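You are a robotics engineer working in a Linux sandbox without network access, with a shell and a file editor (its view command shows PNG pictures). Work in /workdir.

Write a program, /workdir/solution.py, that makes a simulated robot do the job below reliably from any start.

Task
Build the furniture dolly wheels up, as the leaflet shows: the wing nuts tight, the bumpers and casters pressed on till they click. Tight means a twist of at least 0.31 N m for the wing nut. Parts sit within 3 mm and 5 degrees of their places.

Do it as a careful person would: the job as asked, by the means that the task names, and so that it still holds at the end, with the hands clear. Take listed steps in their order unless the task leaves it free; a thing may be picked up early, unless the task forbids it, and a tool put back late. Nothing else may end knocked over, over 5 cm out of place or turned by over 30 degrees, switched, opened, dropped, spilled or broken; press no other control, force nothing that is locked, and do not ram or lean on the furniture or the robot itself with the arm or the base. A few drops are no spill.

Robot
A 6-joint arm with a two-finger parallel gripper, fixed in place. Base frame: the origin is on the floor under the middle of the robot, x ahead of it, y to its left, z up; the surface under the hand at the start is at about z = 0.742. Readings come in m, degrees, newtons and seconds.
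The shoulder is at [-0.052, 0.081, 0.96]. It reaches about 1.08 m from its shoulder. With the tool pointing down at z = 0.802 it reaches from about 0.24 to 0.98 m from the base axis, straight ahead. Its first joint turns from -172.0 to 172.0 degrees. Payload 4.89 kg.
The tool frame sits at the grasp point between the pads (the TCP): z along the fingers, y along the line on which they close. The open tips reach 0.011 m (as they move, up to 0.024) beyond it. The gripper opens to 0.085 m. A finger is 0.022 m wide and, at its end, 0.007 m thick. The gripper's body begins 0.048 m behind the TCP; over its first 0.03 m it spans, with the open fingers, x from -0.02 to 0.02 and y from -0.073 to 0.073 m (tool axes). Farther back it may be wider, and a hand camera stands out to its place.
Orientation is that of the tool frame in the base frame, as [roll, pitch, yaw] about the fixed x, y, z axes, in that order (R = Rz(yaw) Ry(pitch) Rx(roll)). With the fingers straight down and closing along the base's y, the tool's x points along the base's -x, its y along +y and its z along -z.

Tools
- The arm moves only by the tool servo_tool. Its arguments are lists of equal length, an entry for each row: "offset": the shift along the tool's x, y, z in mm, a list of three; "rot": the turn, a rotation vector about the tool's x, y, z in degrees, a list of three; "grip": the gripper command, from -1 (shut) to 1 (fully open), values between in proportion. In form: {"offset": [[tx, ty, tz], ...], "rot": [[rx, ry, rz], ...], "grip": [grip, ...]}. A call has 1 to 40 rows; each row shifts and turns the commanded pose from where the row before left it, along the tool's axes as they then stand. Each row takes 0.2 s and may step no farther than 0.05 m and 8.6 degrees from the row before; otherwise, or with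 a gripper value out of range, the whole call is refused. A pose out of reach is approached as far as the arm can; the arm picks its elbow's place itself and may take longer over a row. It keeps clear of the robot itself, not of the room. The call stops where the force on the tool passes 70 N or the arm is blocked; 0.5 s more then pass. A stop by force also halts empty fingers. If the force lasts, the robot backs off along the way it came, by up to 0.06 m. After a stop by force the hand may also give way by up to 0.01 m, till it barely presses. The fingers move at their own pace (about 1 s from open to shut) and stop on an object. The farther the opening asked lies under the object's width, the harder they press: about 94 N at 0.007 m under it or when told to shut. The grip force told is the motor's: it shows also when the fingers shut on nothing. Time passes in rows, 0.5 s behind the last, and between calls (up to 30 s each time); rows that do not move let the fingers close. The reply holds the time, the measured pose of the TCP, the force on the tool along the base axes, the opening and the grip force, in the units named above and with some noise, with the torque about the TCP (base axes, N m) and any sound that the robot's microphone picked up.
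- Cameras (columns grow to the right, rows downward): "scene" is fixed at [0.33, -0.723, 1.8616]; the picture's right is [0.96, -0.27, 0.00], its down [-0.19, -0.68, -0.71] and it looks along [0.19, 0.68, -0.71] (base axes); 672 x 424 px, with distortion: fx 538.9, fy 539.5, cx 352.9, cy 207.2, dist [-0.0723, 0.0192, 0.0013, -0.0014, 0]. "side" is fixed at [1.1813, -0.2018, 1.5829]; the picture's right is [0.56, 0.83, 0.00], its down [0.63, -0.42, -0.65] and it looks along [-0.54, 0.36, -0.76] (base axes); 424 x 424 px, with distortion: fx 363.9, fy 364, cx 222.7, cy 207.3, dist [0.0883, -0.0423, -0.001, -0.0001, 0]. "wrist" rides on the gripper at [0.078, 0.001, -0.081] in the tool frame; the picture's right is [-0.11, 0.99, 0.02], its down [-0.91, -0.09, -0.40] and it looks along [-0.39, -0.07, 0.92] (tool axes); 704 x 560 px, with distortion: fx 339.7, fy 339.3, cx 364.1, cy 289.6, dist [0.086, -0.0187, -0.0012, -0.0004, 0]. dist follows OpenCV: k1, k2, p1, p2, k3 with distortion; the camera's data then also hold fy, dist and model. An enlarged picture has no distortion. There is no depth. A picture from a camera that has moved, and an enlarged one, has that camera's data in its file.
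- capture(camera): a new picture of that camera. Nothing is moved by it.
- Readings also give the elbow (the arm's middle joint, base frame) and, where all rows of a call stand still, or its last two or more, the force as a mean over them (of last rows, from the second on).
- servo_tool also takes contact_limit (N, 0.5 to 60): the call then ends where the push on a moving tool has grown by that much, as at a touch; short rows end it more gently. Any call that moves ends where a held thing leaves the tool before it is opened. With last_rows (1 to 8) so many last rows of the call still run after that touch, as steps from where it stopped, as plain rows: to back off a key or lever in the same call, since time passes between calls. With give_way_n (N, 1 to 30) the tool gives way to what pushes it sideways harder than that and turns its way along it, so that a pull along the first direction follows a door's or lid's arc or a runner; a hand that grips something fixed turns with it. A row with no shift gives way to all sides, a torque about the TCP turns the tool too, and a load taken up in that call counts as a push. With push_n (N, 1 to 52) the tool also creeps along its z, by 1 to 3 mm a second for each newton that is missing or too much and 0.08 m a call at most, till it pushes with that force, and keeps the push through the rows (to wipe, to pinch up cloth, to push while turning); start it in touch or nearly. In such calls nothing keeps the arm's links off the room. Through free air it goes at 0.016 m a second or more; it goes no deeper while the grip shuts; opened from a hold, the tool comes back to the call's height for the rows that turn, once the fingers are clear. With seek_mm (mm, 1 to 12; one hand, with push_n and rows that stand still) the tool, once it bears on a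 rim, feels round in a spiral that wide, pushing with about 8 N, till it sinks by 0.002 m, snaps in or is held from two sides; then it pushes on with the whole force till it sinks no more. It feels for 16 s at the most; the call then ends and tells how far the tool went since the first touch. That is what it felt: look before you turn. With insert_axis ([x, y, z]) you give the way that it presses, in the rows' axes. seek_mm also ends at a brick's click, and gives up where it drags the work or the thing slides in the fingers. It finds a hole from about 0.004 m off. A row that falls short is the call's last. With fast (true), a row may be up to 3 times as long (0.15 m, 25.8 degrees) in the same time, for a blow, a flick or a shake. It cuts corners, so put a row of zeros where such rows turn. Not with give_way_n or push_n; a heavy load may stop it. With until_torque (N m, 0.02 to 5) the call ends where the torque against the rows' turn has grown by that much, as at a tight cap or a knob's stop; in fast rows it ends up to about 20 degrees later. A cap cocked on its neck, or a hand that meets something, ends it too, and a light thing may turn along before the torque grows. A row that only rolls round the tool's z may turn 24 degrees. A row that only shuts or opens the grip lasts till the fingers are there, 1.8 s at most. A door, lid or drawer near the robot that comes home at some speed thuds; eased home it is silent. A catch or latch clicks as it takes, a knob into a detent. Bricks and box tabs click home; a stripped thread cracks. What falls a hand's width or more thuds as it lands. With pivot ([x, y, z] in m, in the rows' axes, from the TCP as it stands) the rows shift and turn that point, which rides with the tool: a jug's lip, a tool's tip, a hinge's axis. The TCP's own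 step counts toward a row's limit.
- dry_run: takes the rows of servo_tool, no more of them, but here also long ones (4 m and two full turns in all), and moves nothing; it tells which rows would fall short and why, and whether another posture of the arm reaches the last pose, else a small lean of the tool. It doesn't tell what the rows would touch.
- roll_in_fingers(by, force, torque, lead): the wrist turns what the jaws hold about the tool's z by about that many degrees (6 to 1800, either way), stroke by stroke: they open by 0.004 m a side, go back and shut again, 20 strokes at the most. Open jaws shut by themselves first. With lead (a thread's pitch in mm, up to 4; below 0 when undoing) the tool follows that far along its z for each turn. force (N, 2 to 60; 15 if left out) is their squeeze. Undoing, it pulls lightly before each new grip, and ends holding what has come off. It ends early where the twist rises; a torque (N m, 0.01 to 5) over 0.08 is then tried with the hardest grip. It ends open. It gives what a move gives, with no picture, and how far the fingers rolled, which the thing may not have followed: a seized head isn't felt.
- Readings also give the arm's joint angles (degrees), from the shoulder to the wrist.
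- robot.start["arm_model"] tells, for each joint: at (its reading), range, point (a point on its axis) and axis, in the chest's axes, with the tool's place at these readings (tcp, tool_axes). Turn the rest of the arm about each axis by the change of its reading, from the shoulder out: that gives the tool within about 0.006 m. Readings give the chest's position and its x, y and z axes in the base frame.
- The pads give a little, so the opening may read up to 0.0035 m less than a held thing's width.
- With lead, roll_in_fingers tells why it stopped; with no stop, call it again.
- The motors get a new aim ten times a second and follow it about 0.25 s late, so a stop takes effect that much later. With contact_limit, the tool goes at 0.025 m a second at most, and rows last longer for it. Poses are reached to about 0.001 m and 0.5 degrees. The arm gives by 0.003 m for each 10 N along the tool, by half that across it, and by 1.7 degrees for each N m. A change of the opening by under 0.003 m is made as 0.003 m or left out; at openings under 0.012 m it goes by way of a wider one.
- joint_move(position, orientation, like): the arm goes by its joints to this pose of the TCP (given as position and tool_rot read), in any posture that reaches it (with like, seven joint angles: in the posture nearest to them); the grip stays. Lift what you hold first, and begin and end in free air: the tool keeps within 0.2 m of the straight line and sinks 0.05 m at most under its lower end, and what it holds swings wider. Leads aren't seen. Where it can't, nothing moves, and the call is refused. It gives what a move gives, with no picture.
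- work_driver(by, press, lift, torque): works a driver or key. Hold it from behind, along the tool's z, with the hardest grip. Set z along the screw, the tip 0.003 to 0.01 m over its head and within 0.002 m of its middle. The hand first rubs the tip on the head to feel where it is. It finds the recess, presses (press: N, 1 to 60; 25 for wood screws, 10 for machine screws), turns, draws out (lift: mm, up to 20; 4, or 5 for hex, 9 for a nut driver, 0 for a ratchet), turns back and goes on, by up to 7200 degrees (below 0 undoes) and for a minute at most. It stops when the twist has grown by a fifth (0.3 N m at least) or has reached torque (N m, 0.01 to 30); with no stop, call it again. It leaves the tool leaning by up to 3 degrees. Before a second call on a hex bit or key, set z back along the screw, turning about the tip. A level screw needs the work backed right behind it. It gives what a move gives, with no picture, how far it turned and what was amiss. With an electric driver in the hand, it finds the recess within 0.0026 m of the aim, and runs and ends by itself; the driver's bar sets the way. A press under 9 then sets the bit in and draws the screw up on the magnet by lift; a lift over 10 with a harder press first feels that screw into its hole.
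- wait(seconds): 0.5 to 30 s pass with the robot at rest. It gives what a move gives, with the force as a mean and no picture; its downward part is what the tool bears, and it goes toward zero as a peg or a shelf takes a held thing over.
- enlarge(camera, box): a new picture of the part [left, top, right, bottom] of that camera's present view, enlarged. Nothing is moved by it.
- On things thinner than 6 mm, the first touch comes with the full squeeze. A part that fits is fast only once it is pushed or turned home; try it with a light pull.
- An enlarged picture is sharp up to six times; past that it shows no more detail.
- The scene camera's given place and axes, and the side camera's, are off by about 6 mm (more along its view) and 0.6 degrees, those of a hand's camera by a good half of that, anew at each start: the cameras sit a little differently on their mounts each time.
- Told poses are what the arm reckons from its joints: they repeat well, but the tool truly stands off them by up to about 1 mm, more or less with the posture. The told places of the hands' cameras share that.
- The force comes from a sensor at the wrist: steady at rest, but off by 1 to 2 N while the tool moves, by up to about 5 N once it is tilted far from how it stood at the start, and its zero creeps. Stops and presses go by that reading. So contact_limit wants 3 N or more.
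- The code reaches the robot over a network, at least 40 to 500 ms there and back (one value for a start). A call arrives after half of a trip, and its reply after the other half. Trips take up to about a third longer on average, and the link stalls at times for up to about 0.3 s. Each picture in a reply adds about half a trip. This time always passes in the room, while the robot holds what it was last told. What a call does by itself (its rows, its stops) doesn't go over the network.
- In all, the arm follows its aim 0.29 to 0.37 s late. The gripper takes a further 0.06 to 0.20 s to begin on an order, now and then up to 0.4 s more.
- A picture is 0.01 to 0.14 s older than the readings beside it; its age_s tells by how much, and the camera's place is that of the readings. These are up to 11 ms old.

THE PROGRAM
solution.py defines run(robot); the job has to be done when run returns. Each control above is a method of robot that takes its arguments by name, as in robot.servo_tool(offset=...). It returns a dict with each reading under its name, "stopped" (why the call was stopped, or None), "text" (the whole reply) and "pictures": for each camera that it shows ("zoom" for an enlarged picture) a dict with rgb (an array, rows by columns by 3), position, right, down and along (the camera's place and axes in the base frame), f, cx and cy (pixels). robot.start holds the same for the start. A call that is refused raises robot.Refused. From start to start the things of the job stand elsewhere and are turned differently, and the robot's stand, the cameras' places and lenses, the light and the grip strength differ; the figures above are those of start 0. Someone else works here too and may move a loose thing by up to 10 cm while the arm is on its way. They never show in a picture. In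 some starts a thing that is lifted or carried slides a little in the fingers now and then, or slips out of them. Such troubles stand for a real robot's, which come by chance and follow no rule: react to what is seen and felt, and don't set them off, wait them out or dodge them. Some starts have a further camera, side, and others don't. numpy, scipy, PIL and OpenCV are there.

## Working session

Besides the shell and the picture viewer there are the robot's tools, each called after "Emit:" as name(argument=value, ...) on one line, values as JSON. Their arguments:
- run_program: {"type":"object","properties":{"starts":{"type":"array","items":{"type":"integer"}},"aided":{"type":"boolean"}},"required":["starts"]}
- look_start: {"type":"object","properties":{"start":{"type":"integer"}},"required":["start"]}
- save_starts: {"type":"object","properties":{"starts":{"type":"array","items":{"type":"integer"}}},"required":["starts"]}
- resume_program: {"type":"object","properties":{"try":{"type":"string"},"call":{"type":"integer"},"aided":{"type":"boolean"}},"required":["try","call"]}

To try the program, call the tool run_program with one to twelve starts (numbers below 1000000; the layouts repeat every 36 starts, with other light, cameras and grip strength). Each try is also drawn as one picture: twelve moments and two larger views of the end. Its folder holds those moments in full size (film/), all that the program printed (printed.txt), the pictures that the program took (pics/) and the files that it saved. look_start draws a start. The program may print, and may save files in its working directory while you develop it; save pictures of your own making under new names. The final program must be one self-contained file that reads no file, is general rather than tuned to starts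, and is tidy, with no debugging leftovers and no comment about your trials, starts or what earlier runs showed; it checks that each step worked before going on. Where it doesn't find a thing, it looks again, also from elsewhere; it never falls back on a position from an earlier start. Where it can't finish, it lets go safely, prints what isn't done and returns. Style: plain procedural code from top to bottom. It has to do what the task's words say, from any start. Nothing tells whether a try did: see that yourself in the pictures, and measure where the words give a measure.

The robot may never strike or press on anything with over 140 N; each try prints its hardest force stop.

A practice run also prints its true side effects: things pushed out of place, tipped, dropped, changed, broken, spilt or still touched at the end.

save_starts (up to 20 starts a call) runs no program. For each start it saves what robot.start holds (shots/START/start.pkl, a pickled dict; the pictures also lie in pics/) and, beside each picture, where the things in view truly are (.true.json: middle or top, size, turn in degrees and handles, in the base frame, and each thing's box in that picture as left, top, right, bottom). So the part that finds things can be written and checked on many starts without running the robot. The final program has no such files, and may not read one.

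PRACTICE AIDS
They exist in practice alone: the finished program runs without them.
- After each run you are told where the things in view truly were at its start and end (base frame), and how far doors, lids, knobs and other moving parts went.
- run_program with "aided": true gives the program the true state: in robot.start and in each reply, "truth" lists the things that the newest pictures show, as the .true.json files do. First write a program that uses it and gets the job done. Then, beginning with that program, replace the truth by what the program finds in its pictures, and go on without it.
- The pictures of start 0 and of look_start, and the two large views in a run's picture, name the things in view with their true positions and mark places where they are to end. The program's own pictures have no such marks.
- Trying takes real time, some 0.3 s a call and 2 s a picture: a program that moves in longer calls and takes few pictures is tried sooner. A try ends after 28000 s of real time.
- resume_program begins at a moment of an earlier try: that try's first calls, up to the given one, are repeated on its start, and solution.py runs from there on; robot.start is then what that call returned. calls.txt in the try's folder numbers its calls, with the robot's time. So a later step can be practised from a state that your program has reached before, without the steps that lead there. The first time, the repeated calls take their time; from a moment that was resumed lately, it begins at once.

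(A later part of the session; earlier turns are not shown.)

View /workdir/runs/068_start92/film.png

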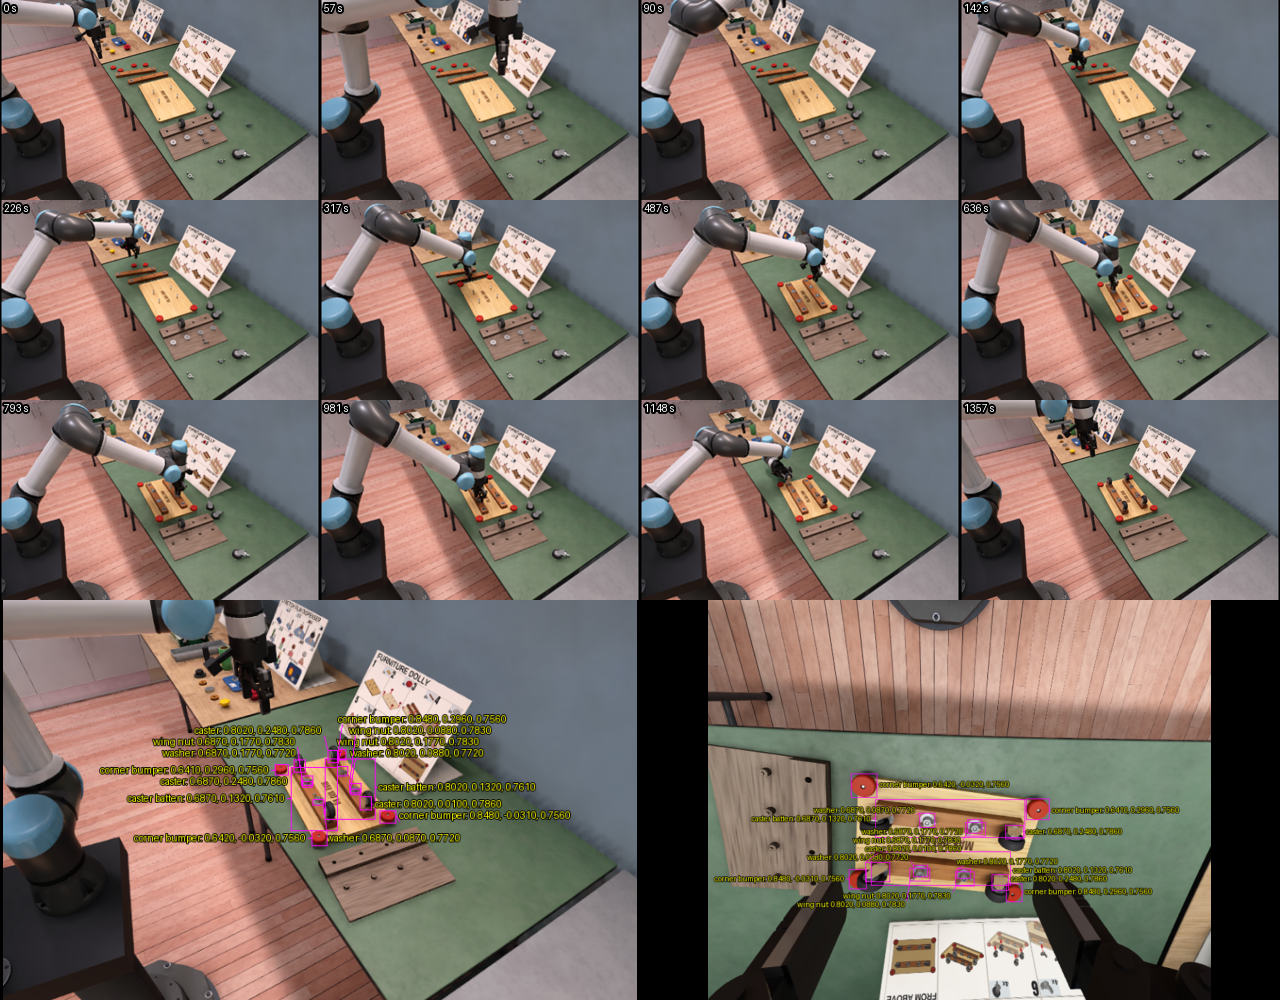

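Emit:
run_program(starts=[93,94,95,96,97,98,99,100,101,104,106,107])

```text
start 93: the program ran to its end; ended at 1453 s after 856 calls; force stops 0; side effects: none; picture: runs/069_start93/film.png
truly, at the start (base frame, m): caster batten middle [0.396, 0.442, 0.745], turned 35.0 degrees; caster batten middle [0.287, 0.505, 0.745], turned 26.0 degrees; washer middle [0.585, -0.09, 0.752], turned 143.0 degrees; washer middle [0.642, -0.045, 0.752], turned 129.0 degrees; washer middle [0.702, 0.003, 0.752], turned 129.0 degrees; washer middle [0.761, 0.047, 0.752], turned 109.0 degrees; corner bumper middle [0.199, 0.633, 0.74], turned -155.0 degrees; wing nut middle [0.764, -0.217, 0.743], turned -60.0 degrees; caster middle [0.543, -0.036, 0.768], turned -42.0 degrees; corner bumper middle [0.243, 0.55, 0.74], turned -2.0 degrees; wing nut middle [0.717, -0.23, 0.743], turned 18.0 degrees; caster middle [0.402, 0.095, 0.747], turned 132.0 degrees; corner bumper middle [0.341, 0.689, 0.74], turned -59.0 degrees; wing nut middle [0.486, -0.064, 0.743], turned 94.0 degrees; caster middle [0.825, 0.154, 0.747], turned 56.0 degrees; corner bumper middle [0.504, 0.592, 0.74], turned 106.0 degrees
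truly, at the end (base frame, m): caster batten middle [0.462, 0.222, 0.761], turned -57.0 degrees; caster batten middle [0.559, 0.286, 0.761], turned -57.0 degrees; washer middle [0.534, 0.323, 0.773], turned 179.0 degrees; washer middle [0.438, 0.259, 0.773], turned 171.0 degrees; washer middle [0.583, 0.25, 0.773], turned 144.0 degrees; washer middle [0.487, 0.185, 0.773], turned 118.0 degrees; corner bumper middle [0.515, 0.06, 0.757], turned 138.0 degrees; wing nut middle [0.487, 0.185, 0.784], turned -170.0 degrees; caster middle [0.626, 0.184, 0.787], turned -57.0 degrees; corner bumper middle [0.687, 0.175, 0.757], turned -68.0 degrees; wing nut middle [0.437, 0.26, 0.784], turned -150.0 degrees; caster middle [0.529, 0.119, 0.787], turned -56.0 degrees; corner bumper middle [0.506, 0.448, 0.757], turned -85.0 degrees; wing nut middle [0.534, 0.323, 0.784], turned 63.0 degrees; caster middle [0.495, 0.383, 0.787], turned -56.0 degrees; corner bumper middle [0.333, 0.334, 0.757], turned 56.0 degrees
Trying again: the bumper is not where it was seen.
The dolly is built.

start 94: the program ran to its end; ended at 1504 s after 952 calls; force stops 0; side effects: none; picture: runs/069_start94/film.png
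truly, at the start (base frame, m): caster batten middle [0.284, 0.672, 0.75], turned 46.0 degrees; caster batten middle [0.228, 0.712, 0.75], turned 43.0 degrees; washer middle [0.65, 0.221, 0.758], turned 131.0 degrees; washer middle [0.703, 0.275, 0.758], turned -65.0 degrees; washer middle [0.758, 0.332, 0.758], turned 152.0 degrees; washer middle [0.812, 0.389, 0.758], turned 144.0 degrees; corner bumper middle [0.329, 0.896, 0.745], turned -124.0 degrees; wing nut middle [0.805, 0.094, 0.748], turned -16.0 degrees; caster middle [0.598, 0.271, 0.774], turned -45.0 degrees; corner bumper middle [0.031, 0.794, 0.745], turned 65.0 degrees; wing nut middle [0.917, 0.396, 0.748], turned -117.0 degrees; caster middle [0.927, 0.525, 0.752], turned -175.0 degrees; corner bumper middle [0.157, 0.816, 0.745], turned -58.0 degrees; wing nut middle [0.834, 0.153, 0.748], turned -119.0 degrees; caster middle [0.912, 0.226, 0.752], turned -115.0 degrees; corner bumper middle [0.057, 0.705, 0.745], turned 77.0 degrees
truly, at the end (base frame, m): caster batten middle [0.521, 0.576, 0.767], turned -46.0 degrees; caster batten middle [0.434, 0.493, 0.767], turned -47.0 degrees; washer middle [0.488, 0.61, 0.779], turned -159.0 degrees; washer middle [0.4, 0.526, 0.779], turned -33.0 degrees; washer middle [0.552, 0.542, 0.779], turned 170.0 degrees; washer middle [0.464, 0.458, 0.779], turned 161.0 degrees; corner bumper middle [0.28, 0.584, 0.762], turned -128.0 degrees; wing nut middle [0.488, 0.61, 0.791], turned 122.0 degrees; caster middle [0.609, 0.483, 0.794], turned -46.0 degrees; corner bumper middle [0.516, 0.336, 0.762], turned 8.0 degrees; wing nut middle [0.465, 0.459, 0.791], turned -69.0 degrees; caster middle [0.35, 0.58, 0.794], turned -46.0 degrees; corner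 bumper middle [0.436, 0.733, 0.762], turned -86.0 degrees; wing nut middle [0.4, 0.526, 0.791], turned -56.0 degrees; caster middle [0.522, 0.4, 0.794], turned -46.0 degrees; corner bumper middle [0.673, 0.485, 0.762], turned 30.0 degrees
Trying again: the nut is not where it was seen.
Trying again: the nut slipped out of the fingers.
Trying again: the nut is not on its place.
The dolly is built.

start 95: the program ran to its end; ended at 1601 s after 879 calls; force stops 0; side effects: none; picture: runs/069_start95/film.png
truly, at the start (base frame, m): caster batten middle [0.221, 0.705, 0.754], turned -129.0 degrees; caster batten middle [0.159, 0.76, 0.754], turned 49.0 degrees; washer middle [0.619, 0.269, 0.761], turned -32.0 degrees; washer middle [0.672, 0.325, 0.761], turned 133.0 degrees; washer middle [0.723, 0.381, 0.761], turned -42.0 degrees; washer middle [0.776, 0.434, 0.761], turned -63.0 degrees; corner bumper middle [-0.002, 0.775, 0.749], turned 31.0 degrees; wing nut middle [0.49, 0.268, 0.752], turned 128.0 degrees; caster middle [0.57, 0.319, 0.777], turned -44.0 degrees; corner bumper middle [0.161, 0.988, 0.749], turned 93.0 degrees; wing nut middle [0.697, 0.148, 0.752], turned -141.0 degrees; caster middle [0.835, 0.226, 0.756], turned -100.0 degrees; corner bumper middle [0.1, 0.968, 0.749], turned 66.0 degrees; wing nut middle [0.432, 0.329, 0.752], turned -45.0 degrees; caster middle [0.674, 0.427, 0.777], turned -44.0 degrees; corner bumper middle [0.27, 0.943, 0.749], turned 27.0 degrees
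truly, at the end (base frame, m): caster batten middle [0.468, 0.6, 0.771], turned 141.0 degrees; caster batten middle [0.394, 0.509, 0.771], turned -39.0 degrees; washer middle [0.433, 0.628, 0.782], turned 26.0 degrees; washer middle [0.359, 0.538, 0.782], turned 164.0 degrees; washer middle [0.502, 0.571, 0.782], turned 21.0 degrees; washer middle [0.428, 0.48, 0.782], turned -36.0 degrees; corner bumper middle [0.625, 0.53, 0.766], turned -29.0 degrees; wing nut middle [0.359, 0.538, 0.793], turned -26.0 degrees; caster middle [0.564, 0.522, 0.796], turned -39.0 degrees; corner bumper middle [0.236, 0.579, 0.766], turned 73.0 degrees; wing nut middle [0.503, 0.571, 0.793], turned -95.0 degrees; caster middle [0.377, 0.674, 0.796], turned -39.0 degrees; corner bumper middle [0.369, 0.74, 0.766], turned 46.0 degrees; wing nut middle [0.433, 0.628, 0.793], turned 153.0 degrees; caster middle [0.49, 0.43, 0.796], turned -39.0 degrees; corner bumper middle [0.493, 0.369, 0.766], turned -22.0 degrees
Trying again: the nut is not where it was seen.
Trying again: the caster slipped out of the fingers.
The dolly is built.

start 96: the program ran to its end; ended at 1558 s after 982 calls; force stops 0; side effects: none; picture: runs/069_start96/film.png
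truly, at the start (base frame, m): caster batten middle [0.274, 0.61, 0.749], turned 62.0 degrees; caster batten middle [0.227, 0.678, 0.749], turned 54.0 degrees; washer middle [0.68, 0.177, 0.757], turned -55.0 degrees; washer middle [0.742, 0.225, 0.757], turned -41.0 degrees; washer middle [0.804, 0.271, 0.757], turned -40.0 degrees; washer middle [0.866, 0.318, 0.757], turned 142.0 degrees; corner bumper middle [0.202, 0.865, 0.744], turned -10.0 degrees; wing nut middle [0.822, 0.315, 0.755], turned -36.0 degrees; caster middle [0.636, 0.233, 0.774], turned -53.0 degrees; corner bumper middle [0.142, 0.728, 0.744], turned 177.0 degrees; wing nut middle [0.728, 0.048, 0.747], turned -94.0 degrees; caster middle [0.474, 0.271, 0.752], turned 62.0 degrees; corner bumper middle [0.528, 0.825, 0.744], turned -164.0 degrees; wing nut middle [0.786, 0.12, 0.747], turned 33.0 degrees; caster middle [0.886, 0.104, 0.752], turned 21.0 degrees; corner bumper middle [0.04, 0.671, 0.744], turned -82.0 degrees
truly, at the end (base frame, m): caster batten middle [0.453, 0.433, 0.767], turned -40.0 degrees; caster batten middle [0.53, 0.527, 0.767], turned -40.0 degrees; washer middle [0.494, 0.557, 0.778], turned 13.0 degrees; washer middle [0.417, 0.463, 0.778], turned -10.0 degrees; washer middle [0.567, 0.496, 0.778], turned -18.0 degrees; washer middle [0.489, 0.403, 0.778], turned 157.0 degrees; corner bumper middle [0.429, 0.674, 0.762], turned -30.0 degrees; wing nut middle [0.567, 0.496, 0.79], turned 123.0 degrees; caster middle [0.629, 0.444, 0.793], turned -40.0 degrees; corner bumper middle [0.554, 0.286, 0.762], turned 118.0 degrees; wing nut middle [0.494, 0.556, 0.79], turned -62.0 degrees; caster middle [0.552, 0.351, 0.793], turned -40.0 degrees; corner bumper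 middle [0.29, 0.507, 0.762], turned -115.0 degrees; wing nut middle [0.417, 0.463, 0.79], turned 122.0 degrees; caster middle [0.437, 0.605, 0.793], turned -40.0 degrees; corner bumper middle [0.693, 0.453, 0.762], turned -132.0 degrees
Trying again: the batten is not where it was seen.
Trying again: the nut slipped out of the fingers.
Trying again: the caster slipped out of the fingers.
The dolly is built.

start 97: the program ran to its end; ended at 1349 s after 852 calls; force stops 0; side effects: none; picture: runs/069_start97/film.png
truly, at the start (base frame, m): caster batten middle [0.502, 0.623, 0.751], turned 34.0 degrees; caster batten middle [0.361, 0.63, 0.751], turned 44.0 degrees; washer middle [0.668, 0.039, 0.759], turned 143.0 degrees; washer middle [0.733, 0.083, 0.759], turned 124.0 degrees; washer middle [0.795, 0.126, 0.759], turned 149.0 degrees; washer middle [0.859, 0.169, 0.759], turned 140.0 degrees; corner bumper middle [0.218, 0.739, 0.747], turned -50.0 degrees; wing nut middle [0.759, 0.016, 0.757], turned -73.0 degrees; caster middle [0.886, 0.327, 0.754], turned -165.0 degrees; corner bumper middle [0.308, 0.794, 0.747], turned 173.0 degrees; wing nut middle [0.959, 0.072, 0.749], turned -21.0 degrees; caster middle [0.692, 0.141, 0.775], turned -56.0 degrees; corner bumper middle [0.561, 0.843, 0.747], turned -8.0 degrees; wing nut middle [0.844, -0.056, 0.749], turned 102.0 degrees; caster middle [0.756, 0.184, 0.775], turned -60.0 degrees; corner bumper middle [0.389, 0.827, 0.747], turned 15.0 degrees
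truly, at the end (base frame, m): caster batten middle [0.525, 0.336, 0.769], turned -56.0 degrees; caster batten middle [0.625, 0.403, 0.769], turned -56.0 degrees; washer middle [0.599, 0.441, 0.78], turned -173.0 degrees; washer middle [0.499, 0.376, 0.78], turned 178.0 degrees; washer middle [0.65, 0.364, 0.78], turned -164.0 degrees; washer middle [0.551, 0.298, 0.78], turned 150.0 degrees; corner bumper middle [0.758, 0.288, 0.764], turned -115.0 degrees; wing nut middle [0.599, 0.441, 0.792], turned -77.0 degrees; caster middle [0.457, 0.436, 0.795], turned -56.0 degrees; corner bumper middle [0.58, 0.169, 0.764], turned 115.0 degrees; wing nut middle [0.551, 0.298, 0.792], turned -87.0 degrees; caster middle [0.696, 0.298, 0.795], turned -56.0 degrees; corner bumper middle [0.391, 0.451, 0.764], turned -14.0 degrees; wing nut middle [0.65, 0.365, 0.792], turned 103.0 degrees; caster middle [0.596, 0.231, 0.795], turned -56.0 degrees; corner bumper middle [0.569, 0.57, 0.764], turned -11.0 degrees
The dolly is built.

start 98: the program ran to its end; ended at 1442 s after 870 calls; force stops 0; side effects: none; picture: runs/069_start98/film.png
truly, at the start (base frame, m): caster batten middle [0.165, 0.598, 0.759], turned 53.0 degrees; caster batten middle [0.096, 0.663, 0.759], turned 42.0 degrees; washer middle [0.514, 0.127, 0.767], turned -46.0 degrees; washer middle [0.567, 0.179, 0.767], turned -46.0 degrees; washer middle [0.621, 0.231, 0.767], turned -46.0 degrees; washer middle [0.675, 0.283, 0.767], turned -46.0 degrees; corner bumper middle [-0.059, 0.755, 0.754], turned 45.0 degrees; wing nut middle [0.564, 0.1, 0.765], turned 68.0 degrees; caster middle [0.466, 0.176, 0.782], turned -46.0 degrees; corner bumper middle [0.178, 0.841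, 0.754], turned 173.0 degrees; wing nut middle [0.742, 0.158, 0.757], turned 7.0 degrees; caster middle [0.633, 0.017, 0.762], turned -109.0 degrees; corner bumper middle [0.241, 0.929, 0.754], turned 150.0 degrees; wing nut middle [0.69, 0.472, 0.757], turned 46.0 degrees; caster middle [0.844, 0.296, 0.762], turned 25.0 degrees; corner bumper middle [0.389, 0.689, 0.754], turned 163.0 degrees
truly, at the end (base frame, m): caster batten middle [0.402, 0.501, 0.776], turned -46.0 degrees; caster batten middle [0.319, 0.42, 0.776], turned -46.0 degrees; washer middle [0.37, 0.533, 0.787], turned 17.0 degrees; washer middle [0.288, 0.452, 0.787], turned 4.0 degrees; washer middle [0.433, 0.468, 0.787], turned -29.0 degrees; washer middle [0.35, 0.387, 0.787], turned -29.0 degrees; corner bumper middle [0.4, 0.27, 0.771], turned -20.0 degrees; wing nut middle [0.288, 0.453, 0.798], turned -66.0 degrees; caster middle [0.487, 0.413, 0.801], turned -46.0 degrees; corner bumper middle [0.321, 0.651, 0.771], turned 158.0 degrees; wing nut middle [0.433, 0.469, 0.798], turned -85.0 degrees; caster middle [0.405, 0.332, 0.801], turned -46.0 degrees; corner bumper middle [0.172, 0.507, 0.771], turned 133.0 degrees; wing nut middle [0.35, 0.388, 0.798], turned -92.0 degrees; caster middle [0.239, 0.504, 0.801], turned -46.0 degrees; corner bumper middle [0.549, 0.414, 0.771], turned 127.0 degrees
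The dolly is built.

start 99: the program ran to its end; ended at 1577 s after 842 calls; force stops 0; side effects: none; picture: runs/069_start99/film.png
truly, at the start (base frame, m): caster batten middle [0.198, 0.739, 0.76], turned 50.0 degrees; caster batten middle [0.067, 0.732, 0.759], turned 59.0 degrees; washer middle [0.587, 0.189, 0.768], turned 131.0 degrees; washer middle [0.638, 0.257, 0.768], turned 160.0 degrees; washer middle [0.686, 0.321, 0.768], turned 164.0 degrees; washer middle [0.734, 0.389, 0.768], turned -51.0 degrees; corner bumper middle [-0.116, 0.663, 0.754], turned -34.0 degrees; wing nut middle [0.399, 0.297, 0.757], turned -25.0 degrees; caster middle [0.527, 0.234, 0.785], turned -36.0 degrees; corner bumper middle [0.076, 0.87, 0.754], turned -107.0 degrees; wing nut middle [0.906, 0.545, 0.757], turned 119.0 degrees; caster middle [0.576, 0.301, 0.785], turned -24.0 degrees; corner bumper middle [0.262, 0.966, 0.754], turned 34.0 degrees; wing nut middle [0.766, 0.504, 0.757], turned 2.0 degrees; caster middle [0.742, 0.116, 0.762], turned 21.0 degrees; corner bumper middle [-0.039, 0.824, 0.754], turned -116.0 degrees
truly, at the end (base frame, m): caster batten middle [0.365, 0.455, 0.778], turned -35.0 degrees; caster batten middle [0.439, 0.56, 0.778], turned -35.0 degrees; washer middle [0.398, 0.587, 0.79], turned -176.0 degrees; washer middle [0.325, 0.483, 0.79], turned -160.0 degrees; washer middle [0.479, 0.532, 0.79], turned -163.0 degrees; washer middle [0.406, 0.427, 0.79], turned -29.0 degrees; corner bumper middle [0.617, 0.498, 0.773], turned -88.0 degrees; wing nut middle [0.398, 0.588, 0.803], turned 155.0 degrees; caster middle [0.55, 0.483, 0.806], turned -34.0 degrees; corner bumper middle [0.318,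 0.705, 0.773], turned -170.0 degrees; wing nut middle [0.407, 0.427, 0.803], turned -42.0 degrees; caster middle [0.477, 0.378, 0.806], turned -34.0 degrees; corner bumper middle [0.188, 0.516, 0.773], turned 20.0 degrees; wing nut middle [0.479, 0.532, 0.803], turned 136.0 degrees; caster middle [0.333, 0.633, 0.806], turned -34.0 degrees; corner bumper middle [0.487, 0.31, 0.773], turned 148.0 degrees
The dolly is built.

start 100: the program ran to its end; ended at 1582 s after 881 calls; force stops 0; side effects: none; picture: runs/069_start100/film.png
truly, at the start (base frame, m): caster batten middle [0.346, 0.665, 0.756], turned 43.0 degrees; caster batten middle [0.308, 0.722, 0.756], turned 40.0 degrees; washer middle [0.667, 0.137, 0.764], turned -37.0 degrees; washer middle [0.712, 0.2, 0.764], turned 132.0 degrees; washer middle [0.755, 0.264, 0.764], turned -55.0 degrees; washer middle [0.8, 0.328, 0.764], turned 148.0 degrees; corner bumper middle [0.219, 0.882, 0.751], turned 118.0 degrees; wing nut middle [0.661, 0.064, 0.754], turned 126.0 degrees; caster middle [0.529, 0.235, 0.759], turned -14.0 degrees; corner bumper middle [0.177, 0.728, 0.751], turned 125.0 degrees; wing nut middle [0.454, 0.307, 0.754], turned 170.0 degrees; caster middle [0.823, 0.058, 0.759], turned -118.0 degrees; corner bumper middle [0.448, 0.874, 0.751], turned 37.0 degrees; wing nut middle [0.755, 0.495, 0.754], turned -19.0 degrees; caster middle [0.699, 0.305, 0.78], turned -35.0 degrees; corner bumper middle [0.413, 0.935, 0.751], turned -127.0 degrees
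truly, at the end (base frame, m): caster batten middle [0.574, 0.538, 0.773], turned -49.0 degrees; caster batten middle [0.484, 0.457, 0.773], turned -48.0 degrees; washer middle [0.543, 0.572, 0.785], turned 17.0 degrees; washer middle [0.452, 0.492, 0.785], turned 152.0 degrees; washer middle [0.604, 0.502, 0.785], turned -21.0 degrees; washer middle [0.515, 0.422, 0.785], turned 166.0 degrees; corner bumper middle [0.562, 0.298, 0.769], turned 82.0 degrees; wing nut middle [0.453, 0.492, 0.797], turned -169.0 degrees; caster middle [0.569, 0.362, 0.8], turned -48.0 degrees; corner bumper middle [0.723, 0.441, 0.769], turned 119.0 degrees; wing nut middle [0.543, 0.572, 0.797], turned -143.0 degrees; caster middle [0.494, 0.628, 0.8], turned -48.0 degrees; corner bumper middle [0.496, 0.697, 0.769], turned 27.0 degrees; wing nut middle [0.515, 0.422, 0.797], turned 19.0 degrees; caster middle [0.658, 0.442, 0.8], turned -48.0 degrees; corner bumper middle [0.335, 0.553, 0.769], turned -135.0 degrees
Trying again: the bumper is not where it was seen.
Trying again: the bumper slipped out of the fingers.
Trying again: the bumper is not on its place.
The dolly is built.

start 101: the program ran to its end; ended at 1413 s after 855 calls; force stops 0; side effects: none; picture: runs/069_start101/film.png
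truly, at the start (base frame, m): caster batten middle [0.414, 0.719, 0.757], turned 41.0 degrees; caster batten middle [0.371, 0.773, 0.757], turned 40.0 degrees; washer middle [0.669, 0.126, 0.766], turned 137.0 degrees; washer middle [0.731, 0.178, 0.766], turned 128.0 degrees; washer middle [0.796, 0.234, 0.766], turned -34.0 degrees; washer middle [0.859, 0.289, 0.766], turned 137.0 degrees; corner bumper middle [0.186, 0.659, 0.752], turned 169.0 degrees; wing nut middle [0.533, 0.21, 0.755], turned -113.0 degrees; caster middle [0.854, 0.057, 0.76], turned -70.0 degrees; corner bumper middle [0.182, 0.747, 0.752], turned 100.0 degrees; wing nut middle [0.748, 0.011, 0.755], turned -119.0 degrees; caster middle [0.681, 0.239, 0.783], turned -36.0 degrees; corner bumper middle [0.206, 0.835, 0.752], turned 84.0 degrees; wing nut middle [0.782, 0.484, 0.755], turned 142.0 degrees; caster middle [0.745, 0.293, 0.783], turned -50.0 degrees; corner bumper middle [0.275, 0.934, 0.752], turned 93.0 degrees
truly, at the end (base frame, m): caster batten middle [0.576, 0.524, 0.776], turned -49.0 degrees; caster batten middle [0.477, 0.437, 0.776], turned -49.0 degrees; washer middle [0.542, 0.562, 0.789], turned -179.0 degrees; washer middle [0.444, 0.476, 0.789], turned -165.0 degrees; washer middle [0.608, 0.486, 0.789], turned 4.0 degrees; washer middle [0.51, 0.4, 0.789], turned 153.0 degrees; corner bumper middle [0.736, 0.419, 0.771], turned 120.0 degrees; wing nut middle [0.542, 0.561, 0.801], turned -3.0 degrees; caster middle [0.489, 0.622, 0.804], turned -49.0 degrees; corner bumper middle [0.561, 0.265, 0.771], turned 41.0 degrees; wing nut middle [0.444, 0.475, 0.801], turned -7.0 degrees; caster middle [0.667, 0.42, 0.804], turned -48.0 degrees; corner bumper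 middle [0.491, 0.696, 0.771], turned 56.0 degrees; wing nut middle [0.608, 0.486, 0.801], turned -11.0 degrees; caster middle [0.567, 0.333, 0.804], turned -48.0 degrees; corner bumper middle [0.316, 0.542, 0.771], turned 83.0 degrees
The dolly is built.

start 104: the program ran to its end; ended at 1508 s after 848 calls; force stops 0; side effects: none; picture: runs/069_start104/film.png
truly, at the start (base frame, m): caster batten middle [0.499, 0.651, 0.756], turned 23.0 degrees; caster batten middle [0.442, 0.737, 0.756], turned 24.0 degrees; washer middle [0.7, 0.091, 0.764], turned -46.0 degrees; washer middle [0.765, 0.126, 0.764], turned -85.0 degrees; washer middle [0.833, 0.163, 0.764], turned 119.0 degrees; washer middle [0.899, 0.199, 0.764], turned 120.0 degrees; corner bumper middle [0.339, 0.801, 0.752], turned -63.0 degrees; wing nut middle [0.849, -0.003, 0.754], turned -81.0 degrees; caster middle [0.699, -0.036, 0.759], turned -152.0 degrees; corner bumper middle [0.254, 0.735, 0.752], turned -5.0 degrees; wing nut middle [0.856, 0.347, 0.754], turned 36.0 degrees; caster middle [0.733, 0.188, 0.78], turned -61.0 degrees; corner bumper middle [0.396, 0.948, 0.752], turned 156.0 degrees; wing nut middle [0.898, 0.024, 0.754], turned 28.0 degrees; caster middle [0.994, 0.438, 0.759], turned 119.0 degrees; corner bumper middle [0.446, 0.857, 0.752], turned -42.0 degrees
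truly, at the end (base frame, m): caster batten middle [0.652, 0.431, 0.773], turned 98.0 degrees; caster batten middle [0.537, 0.417, 0.773], turned 97.0 degrees; washer middle [0.647, 0.477, 0.784], turned -18.0 degrees; washer middle [0.531, 0.461, 0.784], turned -27.0 degrees; washer middle [0.659, 0.387, 0.784], turned 136.0 degrees; washer middle [0.543, 0.371, 0.784], turned 146.0 degrees; corner bumper middle [0.513, 0.246, 0.769], turned -106.0 degrees; wing nut middle [0.647, 0.477, 0.796], turned -107.0 degrees; caster middle [0.553, 0.294, 0.799], turned -82.0 degrees; corner bumper middle [0.721, 0.274, 0.769], turned -59.0 degrees; wing nut middle [0.659, 0.387, 0.796], turned -119.0 degrees; caster middle [0.669, 0.308, 0.799], turned -83.0 degrees; corner bumper middle [0.469, 0.575, 0.769], turned 123.0 degrees; wing nut middle [0.531, 0.461, 0.796], turned -97.0 degrees; caster middle [0.521, 0.533, 0.799], turned -82.0 degrees; corner bumper middle [0.676, 0.603, 0.769], turned -63.0 degrees
The dolly is built.

start 106: the program ran to its end; ended at 1605 s after 863 calls; force stops 0; side effects: none; picture: runs/069_start106/film.png
truly, at the start (base frame, m): caster batten middle [0.241, 0.734, 0.759], turned 51.0 degrees; caster batten middle [0.143, 0.745, 0.759], turned 59.0 degrees; washer middle [0.587, 0.26, 0.767], turned 135.0 degrees; washer middle [0.641, 0.313, 0.767], turned 132.0 degrees; washer middle [0.696, 0.37, 0.767], turned 122.0 degrees; washer middle [0.752, 0.426, 0.767], turned 149.0 degrees; corner bumper middle [-0.011, 0.73, 0.755], turned -94.0 degrees; wing nut middle [0.902, 0.299, 0.758], turned -13.0 degrees; caster middle [0.43, 0.349, 0.762], turned 149.0 degrees; corner bumper middle [0.007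, 0.897, 0.755], turned 144.0 degrees; wing nut middle [0.717, 0.133, 0.758], turned -126.0 degrees; caster middle [0.591, 0.365, 0.784], turned -34.0 degrees; corner bumper middle [0.33, 0.949, 0.755], turned -29.0 degrees; wing nut middle [0.907, 0.387, 0.758], turned 155.0 degrees; caster middle [0.646, 0.421, 0.784], turned -45.0 degrees; corner bumper middle [0.209, 0.955, 0.755], turned -98.0 degrees
truly, at the end (base frame, m): caster batten middle [0.41, 0.554, 0.777], turned 131.0 degrees; caster batten middle [0.501, 0.634, 0.777], turned 131.0 degrees; washer middle [0.47, 0.669, 0.789], turned 165.0 degrees; washer middle [0.38, 0.59, 0.789], turned -158.0 degrees; washer middle [0.533, 0.6, 0.789], turned 178.0 degrees; washer middle [0.441, 0.519, 0.789], turned 175.0 degrees; corner bumper middle [0.651, 0.537, 0.772], turned -152.0 degrees; wing nut middle [0.532, 0.599, 0.8], turned -112.0 degrees; caster middle [0.422, 0.726, 0.804], turned -48.0 degrees; corner bumper middle [0.488, 0.394, 0.772], turned 96.0 degrees; wing nut middle [0.471, 0.67, 0.8], turned 82.0 degrees; caster middle [0.586, 0.537, 0.804], turned -48.0 degrees; corner bumper middle [0.261, 0.652, 0.772], turned -37.0 degrees; wing nut middle [0.441, 0.519, 0.8], turned 68.0 degrees; caster middle [0.494, 0.457, 0.804], turned -48.0 degrees; corner bumper middle [0.424, 0.795, 0.772], turned -119.0 degrees
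The dolly is built.

start 107: the program ran to its end; ended at 1644 s after 976 calls; force stops 0; side effects: none; picture: runs/069_start107/film.png
truly, at the start (base frame, m): caster batten middle [0.427, 0.667, 0.76], turned 24.0 degrees; caster batten middle [0.252, 0.669, 0.76], turned 20.0 degrees; washer middle [0.6, 0.077, 0.768], turned -33.0 degrees; washer middle [0.658, 0.132, 0.768], turned -31.0 degrees; washer middle [0.718, 0.185, 0.768], turned -45.0 degrees; washer middle [0.773, 0.239, 0.768], turned 133.0 degrees; corner bumper middle [0.395, 0.886, 0.755], turned 24.0 degrees; wing nut middle [0.735, 0.103, 0.766], turned 53.0 degrees; caster middle [0.766, -0.051, 0.763], turned -39.0 degrees; corner bumper middle [0.242, 0.75, 0.755], turned 66.0 degrees; wing nut middle [0.947, 0.191, 0.758], turned -71.0 degrees; caster middle [0.472, 0.188, 0.763], turned 176.0 degrees; corner bumper middle [0.111, 0.692, 0.755], turned -117.0 degrees; wing nut middle [0.839, 0.061, 0.758], turned -45.0 degrees; caster middle [0.717, 0.468, 0.763], turned 84.0 degrees; corner bumper middle [0.283, 0.839, 0.755], turned -142.0 degrees
truly, at the end (base frame, m): caster batten middle [0.448, 0.391, 0.778], turned -52.0 degrees; caster batten middle [0.544, 0.467, 0.778], turned -52.0 degrees; washer middle [0.516, 0.504, 0.789], turned 8.0 degrees; washer middle [0.419, 0.429, 0.789], turned 10.0 degrees; washer middle [0.574, 0.43, 0.789], turned -11.0 degrees; washer middle [0.477, 0.354, 0.789], turned 140.0 degrees; corner bumper middle [0.303, 0.499, 0.773], turned 13.0 degrees; wing nut middle [0.419, 0.429, 0.801], turned 153.0 degrees; caster middle [0.624, 0.364, 0.804], turned -52.0 degrees; corner bumper middle [0.516, 0.225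, 0.773], turned 12.0 degrees; wing nut middle [0.477, 0.354, 0.801], turned 140.0 degrees; caster middle [0.469, 0.565, 0.804], turned -52.0 degrees; corner bumper middle [0.69, 0.359, 0.773], turned 171.0 degrees; wing nut middle [0.574, 0.429, 0.801], turned 140.0 degrees; caster middle [0.527, 0.288, 0.804], turned -52.0 degrees; corner bumper middle [0.476, 0.634, 0.773], turned -117.0 degrees
Trying again: the caster slipped out of the fingers.
Trying again: the caster is not on its place.
Trying again: the caster slipped out of the fingers.
The dolly is built.
```

```bash
cd /workdir && ls -la solution.py final_3.py && cmp solution.py final_3.py && echo same && wc -l solution.py && python -m py_compile solution.py && echo compiled && grep -n -i -E "open\(|pickle|truth|imwrite|\.save\(|debug|np\.load|start [0-9]|trial|earlier run" solution.py | head -20; ls runs | tail -14; ls runs/069_start104
```

```text
-rw-r--r-- 1 agent agent 102746 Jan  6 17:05 final_3.py
-rw-r--r-- 1 agent agent 102746 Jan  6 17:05 solution.py
same
2096 solution.py
compiled
068_start91
068_start92
069_start100
069_start101
069_start104
069_start106
069_start107
069_start93
069_start94
069_start95
069_start96
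069_start97
069_start98
069_start99
calls.txt
film
film.png
pics
printed.txt
solution.py
```

View /workdir/runs/069_start104/film.png

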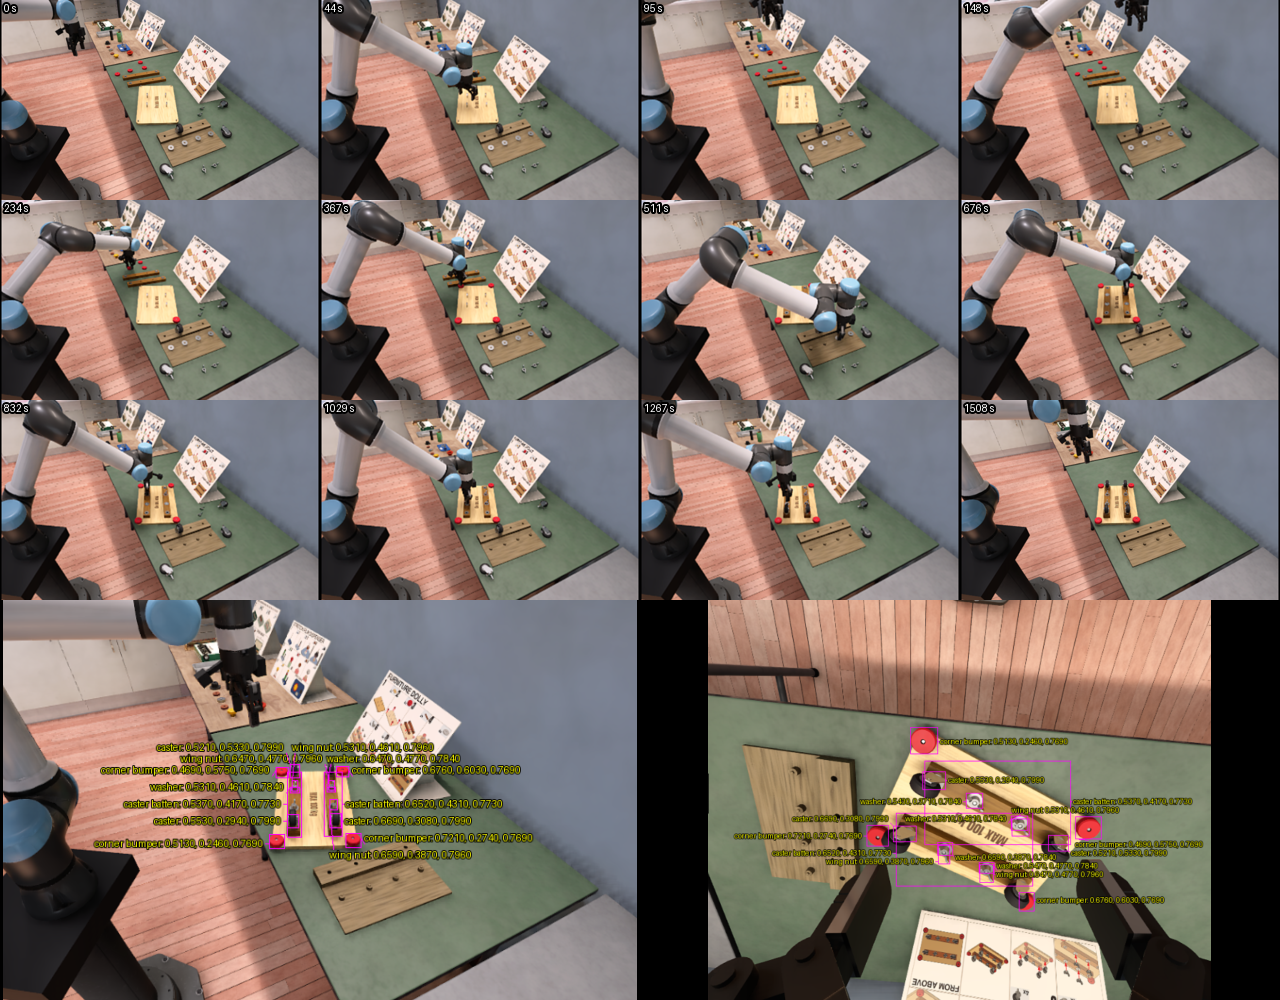

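```bash
cd /workdir && for d in runs/069_start*; do printf "%s " $d; cmp -s $d/solution.py solution.py && printf "same-file " || printf "DIFFERENT "; tail -n 1 $d/printed.txt; done; echo; cat runs/069_start96/printed.txt; echo; grep -c -i "slip" runs/069_start*/printed.txt
```

```text
runs/069_start100 same-file The dolly is built.
runs/069_start101 same-file The dolly is built.
runs/069_start104 same-file The dolly is built.
runs/069_start106 same-file The dolly is built.
runs/069_start107 same-file The dolly is built.
runs/069_start93 same-file The dolly is built.
runs/069_start94 same-file The dolly is built.
runs/069_start95 same-file The dolly is built.
runs/069_start96 same-file The dolly is built.
runs/069_start97 same-file The dolly is built.
runs/069_start98 same-file The dolly is built.
runs/069_start99 same-file The dolly is built.

Trying again: the batten is not where it was seen.
Trying again: the nut slipped out of the fingers.
Trying again: the caster slipped out of the fingers.
The dolly is built.

runs/069_start100/printed.txt:1
runs/069_start101/printed.txt:0
runs/069_start104/printed.txt:0
runs/069_start106/printed.txt:0
runs/069_start107/printed.txt:2
runs/069_start93/printed.txt:0
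runs/069_start94/printed.txt:1
runs/069_start95/printed.txt:1
runs/069_start96/printed.txt:2
runs/069_start97/printed.txt:0
runs/069_start98/printed.txt:0
runs/069_start99/printed.txt:0
```

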